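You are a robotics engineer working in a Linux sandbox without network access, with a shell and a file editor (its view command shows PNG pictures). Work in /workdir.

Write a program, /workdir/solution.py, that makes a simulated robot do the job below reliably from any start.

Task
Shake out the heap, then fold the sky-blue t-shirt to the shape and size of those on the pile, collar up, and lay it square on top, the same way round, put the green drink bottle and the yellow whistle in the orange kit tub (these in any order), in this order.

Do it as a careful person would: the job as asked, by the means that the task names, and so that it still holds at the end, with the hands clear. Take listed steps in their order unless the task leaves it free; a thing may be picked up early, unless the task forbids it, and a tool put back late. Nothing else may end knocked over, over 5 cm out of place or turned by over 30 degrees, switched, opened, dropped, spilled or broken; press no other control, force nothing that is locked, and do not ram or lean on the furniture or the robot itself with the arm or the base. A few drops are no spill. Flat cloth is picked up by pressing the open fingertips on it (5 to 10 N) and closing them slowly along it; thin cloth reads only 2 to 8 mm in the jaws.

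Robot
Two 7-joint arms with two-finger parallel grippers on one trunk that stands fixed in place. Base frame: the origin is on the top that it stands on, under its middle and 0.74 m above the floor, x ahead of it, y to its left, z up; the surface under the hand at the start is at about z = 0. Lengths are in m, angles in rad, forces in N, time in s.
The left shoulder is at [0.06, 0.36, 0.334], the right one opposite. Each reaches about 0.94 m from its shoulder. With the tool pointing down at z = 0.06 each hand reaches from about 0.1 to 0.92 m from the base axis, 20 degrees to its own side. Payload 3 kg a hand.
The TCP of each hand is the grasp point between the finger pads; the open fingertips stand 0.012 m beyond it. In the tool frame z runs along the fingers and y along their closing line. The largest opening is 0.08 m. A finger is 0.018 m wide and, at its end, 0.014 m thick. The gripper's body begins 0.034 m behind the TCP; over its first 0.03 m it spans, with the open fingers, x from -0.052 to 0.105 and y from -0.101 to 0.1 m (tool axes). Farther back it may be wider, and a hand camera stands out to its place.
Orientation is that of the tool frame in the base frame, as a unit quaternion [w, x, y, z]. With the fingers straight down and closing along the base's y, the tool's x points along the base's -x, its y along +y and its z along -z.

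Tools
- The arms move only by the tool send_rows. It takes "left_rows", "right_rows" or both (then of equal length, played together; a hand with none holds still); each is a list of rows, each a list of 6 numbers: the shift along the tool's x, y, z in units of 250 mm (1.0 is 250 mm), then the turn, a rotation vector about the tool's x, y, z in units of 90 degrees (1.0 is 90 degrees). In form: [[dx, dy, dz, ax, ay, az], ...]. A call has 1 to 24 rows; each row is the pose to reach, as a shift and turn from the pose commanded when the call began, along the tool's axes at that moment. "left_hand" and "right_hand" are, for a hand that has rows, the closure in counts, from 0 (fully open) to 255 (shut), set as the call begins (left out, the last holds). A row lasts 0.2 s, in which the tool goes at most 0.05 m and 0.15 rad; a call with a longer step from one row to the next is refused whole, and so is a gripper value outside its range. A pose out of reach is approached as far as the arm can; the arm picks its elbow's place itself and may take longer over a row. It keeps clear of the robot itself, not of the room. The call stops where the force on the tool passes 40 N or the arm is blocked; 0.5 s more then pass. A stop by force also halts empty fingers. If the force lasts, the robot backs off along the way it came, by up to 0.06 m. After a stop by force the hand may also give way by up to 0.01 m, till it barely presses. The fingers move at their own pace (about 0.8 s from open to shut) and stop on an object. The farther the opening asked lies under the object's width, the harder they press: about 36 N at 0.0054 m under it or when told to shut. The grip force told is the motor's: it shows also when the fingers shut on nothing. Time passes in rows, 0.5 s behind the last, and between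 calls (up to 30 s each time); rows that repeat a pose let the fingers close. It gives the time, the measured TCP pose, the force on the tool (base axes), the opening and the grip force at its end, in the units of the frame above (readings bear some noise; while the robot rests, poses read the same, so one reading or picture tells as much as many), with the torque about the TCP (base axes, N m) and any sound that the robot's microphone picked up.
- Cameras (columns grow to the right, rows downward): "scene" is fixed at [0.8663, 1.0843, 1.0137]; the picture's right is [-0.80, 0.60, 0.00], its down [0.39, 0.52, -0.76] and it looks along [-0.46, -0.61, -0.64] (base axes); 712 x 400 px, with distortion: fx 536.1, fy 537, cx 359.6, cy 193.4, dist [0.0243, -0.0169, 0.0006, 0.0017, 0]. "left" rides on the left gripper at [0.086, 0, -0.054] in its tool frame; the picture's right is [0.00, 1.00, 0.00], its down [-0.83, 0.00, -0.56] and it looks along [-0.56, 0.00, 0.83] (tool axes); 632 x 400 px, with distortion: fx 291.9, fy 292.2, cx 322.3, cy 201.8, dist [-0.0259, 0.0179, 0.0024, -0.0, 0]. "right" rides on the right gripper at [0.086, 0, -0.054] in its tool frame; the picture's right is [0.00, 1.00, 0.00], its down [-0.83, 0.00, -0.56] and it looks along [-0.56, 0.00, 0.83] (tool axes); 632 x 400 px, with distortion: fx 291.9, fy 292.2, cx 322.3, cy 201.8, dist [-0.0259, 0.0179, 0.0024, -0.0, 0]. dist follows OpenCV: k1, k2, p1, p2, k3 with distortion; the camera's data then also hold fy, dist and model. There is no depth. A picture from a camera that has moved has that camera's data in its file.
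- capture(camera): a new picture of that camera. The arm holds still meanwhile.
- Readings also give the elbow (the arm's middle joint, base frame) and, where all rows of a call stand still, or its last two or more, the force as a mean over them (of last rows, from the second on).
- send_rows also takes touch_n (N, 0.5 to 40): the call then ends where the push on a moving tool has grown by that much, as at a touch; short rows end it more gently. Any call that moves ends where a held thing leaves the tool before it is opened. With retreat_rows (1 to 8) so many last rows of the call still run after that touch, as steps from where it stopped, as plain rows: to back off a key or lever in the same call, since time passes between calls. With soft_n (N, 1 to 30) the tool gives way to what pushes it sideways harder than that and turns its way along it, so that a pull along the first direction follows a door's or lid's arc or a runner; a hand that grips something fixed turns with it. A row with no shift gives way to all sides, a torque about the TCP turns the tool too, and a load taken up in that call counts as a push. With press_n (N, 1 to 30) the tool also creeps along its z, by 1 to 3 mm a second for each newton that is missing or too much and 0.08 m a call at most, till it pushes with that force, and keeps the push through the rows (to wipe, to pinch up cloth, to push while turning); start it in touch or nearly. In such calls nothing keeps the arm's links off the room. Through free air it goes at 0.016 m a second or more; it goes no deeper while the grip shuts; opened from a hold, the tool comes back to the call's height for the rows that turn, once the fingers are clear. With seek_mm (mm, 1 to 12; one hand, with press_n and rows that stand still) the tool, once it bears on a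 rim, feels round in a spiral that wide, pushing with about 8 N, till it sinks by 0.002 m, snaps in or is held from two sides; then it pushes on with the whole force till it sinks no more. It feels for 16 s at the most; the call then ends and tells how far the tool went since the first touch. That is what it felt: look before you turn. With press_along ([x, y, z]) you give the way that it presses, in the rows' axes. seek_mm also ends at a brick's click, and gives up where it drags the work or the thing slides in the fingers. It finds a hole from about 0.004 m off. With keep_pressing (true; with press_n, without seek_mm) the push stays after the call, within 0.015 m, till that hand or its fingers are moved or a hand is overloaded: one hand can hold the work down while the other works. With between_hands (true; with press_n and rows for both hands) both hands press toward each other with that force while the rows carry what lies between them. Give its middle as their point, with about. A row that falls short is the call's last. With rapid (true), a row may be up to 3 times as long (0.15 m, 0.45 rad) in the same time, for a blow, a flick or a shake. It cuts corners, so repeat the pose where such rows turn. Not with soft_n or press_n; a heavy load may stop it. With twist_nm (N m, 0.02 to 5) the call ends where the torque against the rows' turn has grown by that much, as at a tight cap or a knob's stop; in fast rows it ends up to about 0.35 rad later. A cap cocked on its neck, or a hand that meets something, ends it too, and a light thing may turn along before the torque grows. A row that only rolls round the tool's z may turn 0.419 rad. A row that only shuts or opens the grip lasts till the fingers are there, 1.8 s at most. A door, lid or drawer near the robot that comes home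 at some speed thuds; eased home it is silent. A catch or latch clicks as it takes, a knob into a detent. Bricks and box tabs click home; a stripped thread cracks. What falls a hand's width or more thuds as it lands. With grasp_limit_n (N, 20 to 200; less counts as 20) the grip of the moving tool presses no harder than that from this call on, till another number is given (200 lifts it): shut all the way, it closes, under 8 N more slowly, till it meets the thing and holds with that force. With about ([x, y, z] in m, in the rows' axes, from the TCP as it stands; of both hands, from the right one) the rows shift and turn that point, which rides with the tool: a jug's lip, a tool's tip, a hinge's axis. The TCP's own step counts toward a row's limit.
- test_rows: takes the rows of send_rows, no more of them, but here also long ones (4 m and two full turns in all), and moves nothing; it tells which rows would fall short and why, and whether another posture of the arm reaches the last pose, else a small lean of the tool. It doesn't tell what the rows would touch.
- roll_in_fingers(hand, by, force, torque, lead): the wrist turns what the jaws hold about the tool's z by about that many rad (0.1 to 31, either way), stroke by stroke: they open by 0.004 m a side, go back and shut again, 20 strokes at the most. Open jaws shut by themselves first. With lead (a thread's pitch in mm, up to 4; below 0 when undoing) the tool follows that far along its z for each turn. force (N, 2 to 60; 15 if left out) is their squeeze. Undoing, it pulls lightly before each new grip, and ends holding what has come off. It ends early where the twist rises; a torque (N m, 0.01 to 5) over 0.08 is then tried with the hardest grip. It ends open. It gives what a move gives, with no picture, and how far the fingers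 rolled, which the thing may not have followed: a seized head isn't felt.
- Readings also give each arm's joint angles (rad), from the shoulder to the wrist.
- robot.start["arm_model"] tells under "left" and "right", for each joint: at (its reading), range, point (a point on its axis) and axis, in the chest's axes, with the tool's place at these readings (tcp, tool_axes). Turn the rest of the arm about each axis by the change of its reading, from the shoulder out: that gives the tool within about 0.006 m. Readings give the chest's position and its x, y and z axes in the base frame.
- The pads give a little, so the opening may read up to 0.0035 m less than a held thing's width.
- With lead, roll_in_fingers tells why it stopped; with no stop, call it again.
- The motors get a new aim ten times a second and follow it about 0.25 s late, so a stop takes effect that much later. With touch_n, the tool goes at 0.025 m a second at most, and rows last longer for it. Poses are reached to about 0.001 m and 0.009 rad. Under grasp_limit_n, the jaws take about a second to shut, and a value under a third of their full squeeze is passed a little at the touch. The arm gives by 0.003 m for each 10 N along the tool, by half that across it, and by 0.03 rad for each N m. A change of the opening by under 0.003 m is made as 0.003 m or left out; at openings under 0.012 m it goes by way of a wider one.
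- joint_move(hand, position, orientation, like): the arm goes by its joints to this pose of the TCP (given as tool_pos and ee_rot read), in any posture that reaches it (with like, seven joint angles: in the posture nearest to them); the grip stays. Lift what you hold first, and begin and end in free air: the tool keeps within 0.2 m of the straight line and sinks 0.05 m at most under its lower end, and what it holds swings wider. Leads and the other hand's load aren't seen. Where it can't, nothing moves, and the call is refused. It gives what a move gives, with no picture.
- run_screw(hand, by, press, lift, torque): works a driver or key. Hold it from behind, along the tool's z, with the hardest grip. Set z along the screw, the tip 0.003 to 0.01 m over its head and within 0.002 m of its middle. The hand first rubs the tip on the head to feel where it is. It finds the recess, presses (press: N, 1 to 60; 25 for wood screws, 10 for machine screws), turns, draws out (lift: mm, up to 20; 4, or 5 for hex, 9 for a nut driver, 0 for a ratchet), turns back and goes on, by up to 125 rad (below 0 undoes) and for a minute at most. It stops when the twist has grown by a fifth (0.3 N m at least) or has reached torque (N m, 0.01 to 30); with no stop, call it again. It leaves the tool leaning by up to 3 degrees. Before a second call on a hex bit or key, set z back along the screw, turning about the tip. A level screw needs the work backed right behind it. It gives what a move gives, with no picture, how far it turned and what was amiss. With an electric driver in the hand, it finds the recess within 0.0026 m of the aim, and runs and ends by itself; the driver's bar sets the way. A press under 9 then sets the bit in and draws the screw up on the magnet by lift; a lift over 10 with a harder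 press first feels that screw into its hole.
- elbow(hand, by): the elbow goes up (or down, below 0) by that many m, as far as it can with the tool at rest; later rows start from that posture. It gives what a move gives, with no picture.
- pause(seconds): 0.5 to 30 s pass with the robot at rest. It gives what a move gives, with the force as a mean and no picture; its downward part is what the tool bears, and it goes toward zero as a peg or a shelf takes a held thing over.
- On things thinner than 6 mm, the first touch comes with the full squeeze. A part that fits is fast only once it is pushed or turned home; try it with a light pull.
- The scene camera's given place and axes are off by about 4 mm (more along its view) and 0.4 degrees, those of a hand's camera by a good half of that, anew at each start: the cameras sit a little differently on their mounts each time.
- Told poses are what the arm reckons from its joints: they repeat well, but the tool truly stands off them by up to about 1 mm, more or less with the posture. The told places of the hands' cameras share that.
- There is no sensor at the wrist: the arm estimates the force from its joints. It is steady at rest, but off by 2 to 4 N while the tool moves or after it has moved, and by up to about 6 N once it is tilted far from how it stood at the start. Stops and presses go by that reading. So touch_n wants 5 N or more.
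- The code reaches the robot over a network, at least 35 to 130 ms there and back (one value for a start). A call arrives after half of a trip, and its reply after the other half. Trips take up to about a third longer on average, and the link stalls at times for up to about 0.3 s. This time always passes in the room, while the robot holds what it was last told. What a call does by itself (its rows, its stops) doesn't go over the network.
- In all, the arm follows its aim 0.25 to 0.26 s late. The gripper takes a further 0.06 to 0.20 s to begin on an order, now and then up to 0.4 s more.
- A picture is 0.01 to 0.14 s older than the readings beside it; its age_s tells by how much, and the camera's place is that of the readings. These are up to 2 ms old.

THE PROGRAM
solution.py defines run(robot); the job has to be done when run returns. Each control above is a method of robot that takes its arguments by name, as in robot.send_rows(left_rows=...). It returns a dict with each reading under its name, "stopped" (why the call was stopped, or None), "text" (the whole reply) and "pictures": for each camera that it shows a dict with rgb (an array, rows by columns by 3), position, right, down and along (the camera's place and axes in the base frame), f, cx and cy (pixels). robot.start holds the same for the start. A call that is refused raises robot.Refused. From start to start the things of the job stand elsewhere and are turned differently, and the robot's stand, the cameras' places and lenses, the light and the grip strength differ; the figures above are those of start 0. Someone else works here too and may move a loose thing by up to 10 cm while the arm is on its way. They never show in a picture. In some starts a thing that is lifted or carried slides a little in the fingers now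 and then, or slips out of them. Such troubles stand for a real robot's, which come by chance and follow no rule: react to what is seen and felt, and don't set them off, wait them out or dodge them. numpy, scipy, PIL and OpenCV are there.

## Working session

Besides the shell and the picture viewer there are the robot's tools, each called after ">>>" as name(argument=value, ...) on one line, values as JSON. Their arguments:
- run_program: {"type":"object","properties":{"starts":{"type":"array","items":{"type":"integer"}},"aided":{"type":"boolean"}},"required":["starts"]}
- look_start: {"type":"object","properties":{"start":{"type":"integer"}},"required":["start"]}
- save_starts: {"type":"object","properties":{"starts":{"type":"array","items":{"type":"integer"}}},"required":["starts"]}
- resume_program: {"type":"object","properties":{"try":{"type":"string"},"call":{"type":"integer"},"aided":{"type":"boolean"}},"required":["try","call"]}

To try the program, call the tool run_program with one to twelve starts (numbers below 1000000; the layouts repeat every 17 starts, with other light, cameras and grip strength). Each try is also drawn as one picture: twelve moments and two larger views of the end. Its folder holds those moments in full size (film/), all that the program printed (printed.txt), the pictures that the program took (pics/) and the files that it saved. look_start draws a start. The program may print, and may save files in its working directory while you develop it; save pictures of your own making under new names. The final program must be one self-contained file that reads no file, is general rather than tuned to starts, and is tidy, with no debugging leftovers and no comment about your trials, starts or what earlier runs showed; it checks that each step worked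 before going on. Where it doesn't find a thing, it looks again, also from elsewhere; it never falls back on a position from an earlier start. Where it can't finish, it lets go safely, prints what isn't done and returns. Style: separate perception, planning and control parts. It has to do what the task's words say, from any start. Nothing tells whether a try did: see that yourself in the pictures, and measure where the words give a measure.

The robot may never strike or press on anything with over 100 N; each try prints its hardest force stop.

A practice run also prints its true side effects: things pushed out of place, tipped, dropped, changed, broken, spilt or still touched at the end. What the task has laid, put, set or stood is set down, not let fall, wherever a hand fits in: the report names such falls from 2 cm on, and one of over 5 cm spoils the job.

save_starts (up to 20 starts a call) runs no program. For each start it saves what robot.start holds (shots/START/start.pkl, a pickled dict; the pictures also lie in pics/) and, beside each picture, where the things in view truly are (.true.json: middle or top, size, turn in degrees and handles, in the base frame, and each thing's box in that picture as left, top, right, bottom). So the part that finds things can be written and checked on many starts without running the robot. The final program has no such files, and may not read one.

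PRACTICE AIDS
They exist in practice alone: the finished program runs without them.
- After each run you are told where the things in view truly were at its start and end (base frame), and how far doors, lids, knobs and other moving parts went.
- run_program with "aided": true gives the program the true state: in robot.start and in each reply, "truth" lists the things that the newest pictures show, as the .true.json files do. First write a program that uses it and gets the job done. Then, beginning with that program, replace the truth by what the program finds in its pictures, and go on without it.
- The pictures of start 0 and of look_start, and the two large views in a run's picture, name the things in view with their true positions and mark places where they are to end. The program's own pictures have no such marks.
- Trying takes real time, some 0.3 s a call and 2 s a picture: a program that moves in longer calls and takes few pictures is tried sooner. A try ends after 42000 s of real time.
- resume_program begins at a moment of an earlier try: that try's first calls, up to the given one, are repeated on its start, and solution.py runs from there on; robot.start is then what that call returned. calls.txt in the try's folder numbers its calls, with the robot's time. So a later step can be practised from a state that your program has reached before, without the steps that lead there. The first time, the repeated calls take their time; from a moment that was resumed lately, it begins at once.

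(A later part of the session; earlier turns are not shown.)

>>> run_program(starts=[0,15,2,3,4,6,8,10,12,16], aided=true)

```text
start 0: the program ran to its end; ended at 192 s after 98 calls; force stops 1, the hardest at 42 N; side effects: kt pile board was pushed out of place; picture: runs/016_start0/film.png
truly, at the start (base frame, m): sky-blue t-shirt middle [0.371, 0.65, 0.032], its own corners (two of the hem, then the upper outer ends) [[0.368, 0.571, 0.001], [0.367, 0.643, 0.001], [0.474, 0.69, 0.001], [0.289, 0.602, 0.001]], the middle of its top edge [0.401, 0.731, 0.005], 21% lying open; green drink bottle middle [0.243, 0.091, 0.07], turned 150.0 degrees; tub top [0.137, -0.11, 0.012], turned -90.0 degrees; yellow whistle middle [0.251, -0.194, 0.018], turned -34.0 degrees; folded white t-shirt middle [0.106, 0.566, 0.039], turned -89.0 degrees; folded blue t-shirt middle [0.104, 0.57, 0.018], turned -91.0 degrees; shirt board middle [0.103, 0.569, 0.004], turned -90.0 degrees
truly, at the end (base frame, m): sky-blue t-shirt middle [0.388, 0.644, 0.033], its own corners (two of the hem, then the upper outer ends) [[0.392, 0.563, 0.002], [0.381, 0.636, 0.001], [0.476, 0.694, 0.001], [0.343, 0.594, 0.006]], the middle of its top edge [0.402, 0.732, 0.005], 19% lying open; green drink bottle middle [0.644, -0.462, 0.07], turned 60.0 degrees; tub top [0.137, -0.11, 0.012], turned -90.0 degrees; yellow whistle middle [0.251, -0.194, 0.018], turned -34.0 degrees; folded white t-shirt middle [0.212, 0.559, 0.039], turned -97.0 degrees; folded blue t-shirt middle [0.211, 0.556, 0.018], turned -100.0 degrees; shirt board middle [0.206, 0.562, 0.004], turned -99.0 degrees
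.pile.bring()
  File "/workdir/dev/main.py", line 1405, in bring
    raise Trouble("the pile does not come within reach of both hands")
main.Trouble: the pile does not come within reach of both hands

start 15: the program ran to its end; ended at 219 s after 111 calls; force stops 0; side effects: kt pile board was pushed out of place; kt tee is still touched; picture: runs/016_start15/film.png
truly, at the start (base frame, m): sky-blue t-shirt middle [0.308, 0.635, 0.032], its own corners (two of the hem, then the upper outer ends) [[0.312, 0.556, 0.001], [0.304, 0.628, 0.001], [0.407, 0.684, 0.001], [0.231, 0.58, 0.001]], the middle of its top edge [0.331, 0.719, 0.005], 21% lying open; green drink bottle middle [0.205, -0.109, 0.078], turned -85.0 degrees; tub top [0.092, -0.168, 0.012], turned -85.0 degrees; yellow whistle middle [0.217, -0.243, 0.018], turned -50.0 degrees
truly, at the end (base frame, m): sky-blue t-shirt middle [0.598, 0.673, 0.019], its own corners (two of the hem, then the upper outer ends) [[0.637, 0.594, 0.001], [0.595, 0.661, 0.001], [0.636, 0.774, -0.005], [0.565, 0.598, 0.008]], the middle of its top edge [0.553, 0.766, 0.006], 20% lying open; green drink bottle middle [0.357, -0.507, 0.07], turned -173.0 degrees; tub top [0.092, -0.168, 0.012], turned -85.0 degrees; yellow whistle middle [0.217, -0.243, 0.018], turned -50.0 degrees; folded white t-shirt middle [0.433, 0.596, 0.039], turned -81.0 degrees; folded blue t-shirt middle [0.433, 0.605, 0.018], turned -84.0 degrees; shirt board middle [0.424, 0.598, 0.004], turned -83.0 degrees
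[0] and time.time()-s.t0>LIMIT[0]: raise TimeoutError('practice time limit')
                                               ^^^^^^^^^^^^^^^^^^^^^^^^^^^^^^^^^^^^^^^^^
TimeoutError: practice time limit

start 2: the program ran to its end; ended at 176 s after 91 calls; force stops 0; side effects: none; picture: runs/016_start2/film.png
truly, at the start (base frame, m): sky-blue t-shirt middle [0.513, -0.086, 0.032], its own corners (two of the hem, then the upper outer ends) [[0.434, -0.09, 0.001], [0.506, -0.081, 0.001], [0.562, -0.184, 0.001], [0.458, -0.009, 0.001]], the middle of its top edge [0.597, -0.108, 0.005], 20% lying open; green drink bottle middle [0.466, 0.195, 0.078], turned 94.0 degrees; tub top [0.579, 0.254, 0.012], turned 94.0 degrees; yellow whistle middle [0.428, 0.3, 0.019], turned 99.0 degrees; orange kit tub middle [0.579, 0.254, 0.033], turned 94.0 degrees; football kit board middle [0.537, 0.251, 0.004], turned 94.0 degrees
truly, at the end (base frame, m): sky-blue t-shirt middle [0.512, -0.079, 0.03], its own corners (two of the hem, then the upper outer ends) [[0.434, -0.09, 0.001], [0.506, -0.081, 0.001], [0.564, -0.184, 0.001], [0.458, -0.009, 0.001]], the middle of its top edge [0.598, -0.108, 0.005], 20% lying open; green drink bottle middle [0.262, 0.607, 0.07], turned 143.0 degrees; tub top [0.579, 0.254, 0.012], turned 94.0 degrees; yellow whistle middle [0.428, 0.3, 0.019], turned 99.0 degrees
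ok

start 3: the program ran to its end; ended at 170 s after 98 calls; force stops 0; side effects: none; picture: runs/016_start3/film.png
truly, at the start (base frame, m): sky-blue t-shirt middle [0.507, -0.054, 0.032], its own corners (two of the hem, then the upper outer ends) [[0.586, -0.05, 0.001], [0.514, -0.059, 0.001], [0.458, 0.044, 0.001], [0.562, -0.131, 0.001]], the middle of its top edge [0.423, -0.032, 0.005], 21% lying open; green drink bottle middle [0.449, 0.261, 0.078], turned 91.0 degrees; tub top [0.565, 0.314, 0.012], turned 91.0 degrees; yellow whistle middle [0.44, 0.371, 0.018], turned -141.0 degrees; orange kit tub middle [0.565, 0.314, 0.033], turned 91.0 degrees; football kit board middle [0.522, 0.313, 0.004], turned 91.0 degrees
truly, at the end (base frame, m): sky-blue t-shirt middle [0.51, -0.05, 0.028], its own corners (two of the hem, then the upper outer ends) [[0.587, -0.049, 0.002], [0.514, -0.057, 0.001], [0.457, 0.044, 0.001], [0.562, -0.131, 0.001]], the middle of its top edge [0.422, -0.032, 0.005], 21% lying open; green drink bottle middle [0.225, 0.665, 0.027], turned -45.0 degrees; tub top [0.565, 0.314, 0.012], turned 91.0 degrees; yellow whistle middle [0.44, 0.371, 0.018], turned -141.0 degrees
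ok

start 4: the program ran to its end; ended at 236 s after 121 calls; force stops 0; side effects: none; picture: runs/016_start4/film.png
truly, at the start (base frame, m): sky-blue t-shirt middle [0.317, -0.488, 0.032], its own corners (two of the hem, then the upper outer ends) [[0.327, -0.409, 0.001], [0.321, -0.482, 0.001], [0.21, -0.517, 0.001], [0.403, -0.449, 0.001]], the middle of its top edge [0.278, -0.566, 0.005], 21% lying open; green drink bottle middle [0.478, 0.095, 0.027], turned -174.0 degrees; tub top [0.562, 0.299, 0.012], turned 93.0 degrees; yellow whistle middle [0.417, 0.376, 0.018], turned 144.0 degrees; orange kit tub middle [0.562, 0.299, 0.033], turned 93.0 degrees; football kit board middle [0.519, 0.297, 0.004], turned 93.0 degrees; folded white t-shirt middle [0.588, -0.439, 0.039], turned 96.0 degrees; folded blue t-shirt middle [0.588, -0.446, 0.018], turned 93.0 degrees; shirt board middle [0.591, -0.442, 0.004], turned 95.0 degrees
truly, at the end (base frame, m): sky-blue t-shirt middle [0.317, -0.488, 0.032], its own corners (two of the hem, then the upper outer ends) [[0.327, -0.409, 0.001], [0.321, -0.482, 0.001], [0.21, -0.517, 0.001], [0.403, -0.449, 0.001]], the middle of its top edge [0.278, -0.566, 0.005], 21% lying open; green drink bottle middle [0.573, 0.633, 0.027], turned -45.0 degrees; tub top [0.562, 0.299, 0.012], turned 93.0 degrees; yellow whistle middle [0.417, 0.376, 0.018], turned 144.0 degrees
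ok

start 6: the program ran to its end; ended at 246 s after 135 calls; force stops 0; side effects: none; picture: runs/016_start6/film.png
truly, at the start (base frame, m): sky-blue t-shirt middle [0.513, -0.036, 0.032], its own corners (two of the hem, then the upper outer ends) [[0.434, -0.04, 0.001], [0.506, -0.031, 0.001], [0.562, -0.134, 0.001], [0.458, 0.041, 0.001]], the middle of its top edge [0.597, -0.058, 0.005], 20% lying open; green drink bottle middle [0.457, 0.23, 0.078], turned 70.0 degrees; tub top [0.577, 0.31, 0.012], turned 90.0 degrees; yellow whistle middle [0.454, 0.343, 0.018], turned -1.0 degrees; orange kit tub middle [0.577, 0.31, 0.033], turned 90.0 degrees; football kit board middle [0.534, 0.31, 0.004], turned 90.0 degrees
truly, at the end (base frame, m): sky-blue t-shirt middle [0.512, -0.034, 0.031], its own corners (two of the hem, then the upper outer ends) [[0.434, -0.04, 0.001], [0.506, -0.032, 0.001], [0.562, -0.134, 0.001], [0.458, 0.041, 0.001]], the middle of its top edge [0.597, -0.058, 0.005], 20% lying open; green drink bottle middle [0.576, 0.335, 0.082], turned 54.0 degrees; tub top [0.574, 0.309, 0.012], turned 89.0 degrees; yellow whistle middle [0.552, 0.265, 0.022], turned -19.0 degrees
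ok

start 8: the program ran to its end; ended at 163 s after 89 calls; force stops 0; side effects: none; picture: runs/016_start8/film.png
truly, at the start (base frame, m): sky-blue t-shirt middle [0.513, -0.036, 0.032], its own corners (two of the hem, then the upper outer ends) [[0.434, -0.04, 0.001], [0.506, -0.031, 0.001], [0.562, -0.134, 0.001], [0.458, 0.041, 0.001]], the middle of its top edge [0.597, -0.058, 0.005], 20% lying open; green drink bottle middle [0.459, 0.25, 0.078], turned 92.0 degrees; tub top [0.576, 0.303, 0.012], turned 92.0 degrees; yellow whistle middle [0.463, 0.358, 0.018], turned -178.0 degrees; orange kit tub middle [0.576, 0.303, 0.033], turned 92.0 degrees; football kit board middle [0.533, 0.302, 0.004], turned 92.0 degrees
truly, at the end (base frame, m): sky-blue t-shirt middle [0.513, -0.036, 0.032], its own corners (two of the hem, then the upper outer ends) [[0.434, -0.04, 0.001], [0.506, -0.031, 0.001], [0.562, -0.134, 0.001], [0.458, 0.041, 0.001]], the middle of its top edge [0.597, -0.058, 0.005], 20% lying open; green drink bottle middle [0.27, 0.598, 0.07], turned 136.0 degrees; tub top [0.576, 0.303, 0.012], turned 92.0 degrees; yellow whistle middle [0.463, 0.358, 0.018], turned -178.0 degrees
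ok

start 10: the program ran to its end; ended at 184 s after 103 calls; force stops 0; side effects: none; picture: runs/016_start10/film.png
truly, at the start (base frame, m): sky-blue t-shirt middle [0.263, -0.51, 0.032], its own corners (two of the hem, then the upper outer ends) [[0.281, -0.433, 0.001], [0.268, -0.505, 0.001], [0.155, -0.531, 0.001], [0.352, -0.479, 0.001]], the middle of its top edge [0.218, -0.585, 0.005], 20% lying open; green drink bottle middle [0.408, 0.211, 0.078], turned 86.0 degrees; tub top [0.529, 0.253, 0.012], turned 86.0 degrees; yellow whistle middle [0.429, 0.363, 0.011], turned -129.0 degrees; folded white t-shirt middle [0.54, -0.451, 0.039], turned 93.0 degrees; folded blue t-shirt middle [0.54, -0.456, 0.018], turned 90.0 degrees; shirt board middle [0.543, -0.454, 0.004], turned 92.0 degrees; orange kit tub middle [0.529, 0.253, 0.033], turned 86.0 degrees; football kit board middle [0.486, 0.256, 0.004], turned 86.0 degrees
truly, at the end (base frame, m): sky-blue t-shirt middle [0.263, -0.51, 0.032], its own corners (two of the hem, then the upper outer ends) [[0.281, -0.433, 0.001], [0.268, -0.505, 0.001], [0.155, -0.531, 0.001], [0.352, -0.479, 0.001]], the middle of its top edge [0.218, -0.585, 0.005], 20% lying open; tub top [0.529, 0.253, 0.012], turned 86.0 degrees; yellow whistle middle [0.429, 0.363, 0.011], turned -129.0 degrees
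ok

start 12: the program ran to its end; ended at 183 s after 91 calls; force stops 0; side effects: none; picture: runs/016_start12/film.png
truly, at the start (base frame, m): sky-blue t-shirt middle [0.513, -0.086, 0.032], its own corners (two of the hem, then the upper outer ends) [[0.434, -0.09, 0.001], [0.506, -0.081, 0.001], [0.562, -0.184, 0.001], [0.458, -0.009, 0.001]], the middle of its top edge [0.597, -0.108, 0.005], 20% lying open; green drink bottle middle [0.497, 0.11, 0.07], turned -9.0 degrees; tub top [0.563, 0.26, 0.012], turned 90.0 degrees; yellow whistle middle [0.413, 0.352, 0.015], turned -60.0 degrees; orange kit tub middle [0.563, 0.26, 0.033], turned 90.0 degrees; football kit board middle [0.52, 0.26, 0.004], turned 90.0 degrees
truly, at the end (base frame, m): sky-blue t-shirt middle [0.513, -0.082, 0.03], its own corners (two of the hem, then the upper outer ends) [[0.434, -0.09, 0.001], [0.506, -0.081, 0.001], [0.563, -0.184, 0.001], [0.458, -0.009, 0.001]], the middle of its top edge [0.597, -0.108, 0.005], 20% lying open; green drink bottle middle [0.301, 0.561, 0.07], turned 81.0 degrees; tub top [0.563, 0.26, 0.012], turned 90.0 degrees; yellow whistle middle [0.413, 0.352, 0.015], turned -60.0 degrees
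ok

start 16: the program ran to its end; ended at 180 s after 91 calls; force stops 0; side effects: none; picture: runs/016_start16/film.png
truly, at the start (base frame, m): sky-blue t-shirt middle [0.507, -0.054, 0.032], its own corners (two of the hem, then the upper outer ends) [[0.586, -0.05, 0.001], [0.514, -0.059, 0.001], [0.458, 0.044, 0.001], [0.562, -0.131, 0.001]], the middle of its top edge [0.423, -0.032, 0.005], 21% lying open; green drink bottle middle [0.461, 0.264, 0.078], turned 90.0 degrees; tub top [0.579, 0.314, 0.012], turned 90.0 degrees; yellow whistle middle [0.481, 0.358, 0.018], turned -77.0 degrees; orange kit tub middle [0.579, 0.314, 0.033], turned 90.0 degrees; football kit board middle [0.536, 0.314, 0.004], turned 90.0 degrees
truly, at the end (base frame, m): sky-blue t-shirt middle [0.512, -0.055, 0.025], its own corners (two of the hem, then the upper outer ends) [[0.588, -0.048, 0.002], [0.515, -0.049, 0.002], [0.457, 0.044, 0.001], [0.567, -0.139, 0.001]], the middle of its top edge [0.422, -0.033, 0.005], 22% lying open; green drink bottle middle [0.261, 0.604, 0.07], turned 135.0 degrees; tub top [0.579, 0.314, 0.012], turned 90.0 degrees; yellow whistle middle [0.481, 0.358, 0.018], turned -77.0 degrees
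ok
```

```bash
cd /workdir; wc -l dev/src/*.py; for k in 0 2 3 4 6 8 10 12 15 16; do echo "== $k: $(wc -l < runs/016_start$k/log.txt) lines"; grep -E "STOP|short|reach|joint_move" runs/016_start$k/log.txt | cut -c1-220 | head -8; done
```

```text
  131 dev/src/0_head.py
  319 dev/src/1_perception.py
   77 dev/src/2_map.py
   84 dev/src/3_kit.py
  452 dev/src/4_planning.py
  270 dev/src/5_control.py
  358 dev/src/6_job.py
 1691 total
== 0: 138 lines
[9] test_rows every row is in reach
[16] park_bottle/_transfer/_carry/feel_down t=24.2 real=151 R=[ 0.645 -0.461  0.124] F=[ 0 -1  0] g=0.0398 q=0.1 0.4 -0.2 STOP=stopped in row 15 (right hand): the force on the tool changed by as much as was asked; the co
      ['left hand out of reach, approached as far as the arm can: row 1 (row 1: the arm would meet the other arm; short by 0.031 m and 0.0 rad)']
[77] _push/ph/push/mv t=146.0 real=841 L=[0.081 0.598 0.025] F=[-3 -2  2] g=0.0799 q=-0.9 0.2 -0.5 STOP=stopped in row 13 (left hand): the force on the tool passed its limit at 42 N (the readings are from after the stop)
[82] ph/push/feel_down/mv t=157.0 real=928 L=[0.057 0.606 0.022] F=[-2 -3  4] g=0.0799 q=-0.7 0.3 -0.8 STOP=stopped in row 23 (left hand): the force on the tool changed by as much as was asked; the commanded pose now lie
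[87] ph/push/feel_down/mv t=168.2 real=977 L=[0.055 0.605 0.022] F=[-3 -1  1] g=0.0799 q=-0.7 0.3 -0.8 STOP=stopped in row 23 (left hand): the force on the tool changed by as much as was asked; the commanded pose now lie
[92] ph/push/feel_down/mv t=179.5 real=1029 L=[0.054 0.607 0.022] F=[-4 -3  1] g=0.0799 q=-0.7 0.3 -0.8 STOP=stopped in row 23 (left hand): the force on the tool changed by as much as was asked; the commanded pose now li
[97] ph/push/feel_down/mv t=190.8 real=1076 L=[0.055 0.606 0.022] F=[-2 -2  1] g=0.0799 q=-0.8 0.3 -0.7 STOP=stopped in row 23 (left hand): the force on the tool changed by as much as was asked; the commanded pose now li
== 2: 102 lines
[9] test_rows every row is in reach
[16] park_bottle/_transfer/_carry/feel_down t=22.3 real=146 L=[0.26  0.605 0.128] F=[ 1 -1  0] g=0.0394 q=-0.5 -0.2 -0.4 STOP=stopped in row 15 (left hand): the force on the tool changed by as much as was asked; the comm
      ['left hand out of reach, approached as far as the arm can: row 10 (row 10: the arm would meet the other arm; short by 0.025 m and 0.0 rad)']
[71] ph/push/hover/travel/_unwind t=128.9 real=899 L=[0.36 0.43 0.5 ] F=[-2  0 -1] g=0.0794 q=-0.2 -0.8 0.0 joint_move
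== 3: 111 lines
[9] test_rows every row is in reach
[15] park_bottle/_transfer/_carry t=16.5 real=106 L=[0.24  0.633 0.202] F=[0 2 1] g=0.0059 q=-0.8 -0.5 -0.2 STOP=stopped in row 14 (left hand): the held thing left the tool; the commanded pose is now the measured one
[24] test_rows every row is in reach
[31] park_bottle/_transfer/_carry/feel_down t=38.5 real=244 L=[0.216 0.656 0.028] F=[-1 -1 -3] g=0.0511 q=-0.9 0.3 -0.1 STOP=stopped in row 14 (left hand): the force on the tool changed by as much as was asked; the comma
[69] fold/shirt/look/travel/_unwind t=111.7 real=832 R=[ 0.36 -0.43  0.5 ] F=[0 0 0] g=0.0178 q=-0.2 -0.8 0.0 joint_move
[79] _pinch_both/pinch/hover/travel/_unwind t=132.1 real=992 R=[ 0.36 -0.43  0.5 ] F=[1 0 0] g=0.0799 q=-0.2 -0.8 0.0 joint_move
      ['left hand out of reach, approached as far as the arm can: row 2 (row 2: the arm would meet the other arm; short by 0.047 m and 0.017 rad)']
[95] stack/shirt/look/travel/_unwind t=165.8 real=1182 L=[0.359 0.429 0.5  ] F=[-1 -1  0] g=0.0181 q=-0.2 -0.8 0.0 joint_move
== 4: 133 lines
[9] test_rows every row is in reach
[16] park_bottle/_transfer/_carry/feel_down t=22.6 real=143 L=[0.566 0.625 0.027] F=[ 0  2 -1] g=0.0513 q=0.0 0.7 -0.5 STOP=stopped in row 14 (left hand): the force on the tool changed by as much as was asked; the comman
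[62] spread/shirt/look/travel/_unwind t=102.3 real=535 L=[0.36  0.431 0.5  ] F=[ 0 -2  0] g=0.0399 q=-0.2 -0.8 -0.0 joint_move
      ['left hand out of reach, approached as far as the arm can: row 9 (row 9: the arm would meet the other arm; short by 0.03 m and 0.105 rad)']
[101] ph/push/hover/travel/_unwind t=187.0 real=948 L=[0.361 0.43  0.5  ] F=[-1  0  0] g=0.0801 q=-0.2 -0.8 0.0 joint_move
== 6: 147 lines
[9] test_rows every row is in reach
[16] park_bottle/_transfer/_carry/feel_down t=23.4 real=147 L=[0.216 0.65  0.121] F=[-1 -1 -2] g=0.0415 q=-0.8 -0.2 -0.3 STOP=stopped in row 15 (left hand): the force on the tool changed by as much as was asked; the comm
[54] fold/shirt/look/travel/_unwind t=98.0 real=569 R=[ 0.36 -0.43  0.5 ] F=[1 1 0] g=0.0177 q=-0.2 -0.8 0.0 joint_move
      ['left hand out of reach, approached as far as the arm can: row 9 (row 9: the arm would meet the other arm; short by 0.024 m and 0.07 rad)']
[73] ph/push/hover/travel/_unwind t=139.1 real=899 L=[0.36 0.43 0.5 ] F=[-1 -2 -1] g=0.0798 q=-0.2 -0.8 0.0 joint_move
[102] test_rows every row is in reach
[106] _put_in_tub/_transfer/feel_down/mv t=204.7 real=1192 L=[0.458 0.354 0.024] F=[0 0 0] g=0.046 q=0.2 0.4 -0.1 STOP=stopped in row 24 (left hand): the force on the tool changed by as much as was asked; the commanded p
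[110] _transfer/_carry/feel_down/mv t=213.5 real=1254 L=[0.559 0.276 0.03 ] F=[0 0 0] g=0.0225 q=0.3 0.5 -0.1 STOP=stopped in row 16 (left hand): the force on the tool changed by as much as was asked; the commanded pose 
== 8: 96 lines
[9] test_rows every row is in reach
[16] park_bottle/_transfer/_carry/feel_down t=21.7 real=136 L=[0.27  0.595 0.124] F=[-1 -1 -4] g=0.0396 q=-0.7 -0.2 -0.2 STOP=stopped in row 16 (left hand): the force on the tool changed by as much as was asked; the comm
[82] stack/shirt/look/travel/_unwind t=148.0 real=780 L=[0.36 0.43 0.5 ] F=[ 0 -1 -1] g=0.018 q=-0.2 -0.8 0.0 joint_move
== 10: 112 lines
[9] test_rows every row is in reach
[16] park_bottle/_transfer/_carry/feel_down t=22.9 real=137 L=[0.264 0.6   0.124] F=[ 0  0 -3] g=0.0413 q=-0.4 -0.2 -0.5 STOP=stopped in row 16 (left hand): the force on the tool changed by as much as was asked; the comm
[96] stack/shirt/look/travel/_unwind t=168.0 real=882 L=[0.36 0.43 0.5 ] F=[-1 -3  0] g=0.0178 q=-0.2 -0.8 -0.0 joint_move
== 12: 102 lines
[9] test_rows every row is in reach
[16] park_bottle/_transfer/_carry/feel_down t=24.5 real=150 L=[0.306 0.56  0.124] F=[ 1  2 -1] g=0.0414 q=-0.5 -0.2 -0.2 STOP=stopped in row 14 (left hand): the force on the tool changed by as much as was asked; the comm
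[67] look/travel/_unwind t=125.1 real=824 L=[0.36  0.429 0.5  ] F=[ 2  0 -1] g=0.0399 q=-0.2 -0.8 0.0 joint_move
[84] stack/shirt/look/travel/_unwind t=165.1 real=1048 R=[ 0.36 -0.43  0.5 ] F=[-1 -1  1] g=0.018 q=-0.2 -0.8 0.0 joint_move
== 15: 155 lines
[9] test_rows every row is in reach
[16] park_bottle/_transfer/_carry/feel_down t=21.5 real=119 R=[ 0.345 -0.5    0.126] F=[ 1 -1 -4] g=0.0414 q=-0.4 -0.2 -0.1 STOP=stopped in row 16 (right hand): the force on the tool changed by as much as was asked; the 
[62] fold/shirt/look/travel/_unwind t=108.5 real=577 R=[ 0.36 -0.43  0.5 ] F=[ 1 -1 -1] g=0.0184 q=-0.2 -0.8 -0.0 joint_move
[111] ph/push/feel_down/mv t=219.0 real=1602 L=[0.59  0.621 0.027] F=[0 0 2] g=0.0799 q=-0.2 0.9 -0.2 STOP=stopped in row 23 (left hand): the force on the tool changed by as much as was asked; the commanded pose now lies
== 16: 107 lines
[9] test_rows every row is in reach
[16] park_bottle/_transfer/_carry/feel_down t=21.6 real=158 L=[0.261 0.606 0.124] F=[ 0  3 -2] g=0.0398 q=-0.8 -0.2 -0.1 STOP=stopped in row 16 (left hand): the force on the tool changed by as much as was asked; the comm
[43] _pinch_both/pinch/hover/travel/_unwind t=71.4 real=478 L=[0.36  0.431 0.5  ] F=[1 3 1] g=0.0799 q=-0.2 -0.8 0.0 joint_move
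[56] fold/shirt/look/travel/_unwind t=105.4 real=736 R=[ 0.361 -0.43   0.5  ] F=[0 0 1] g=0.0176 q=-0.2 -0.8 -0.0 joint_move
```

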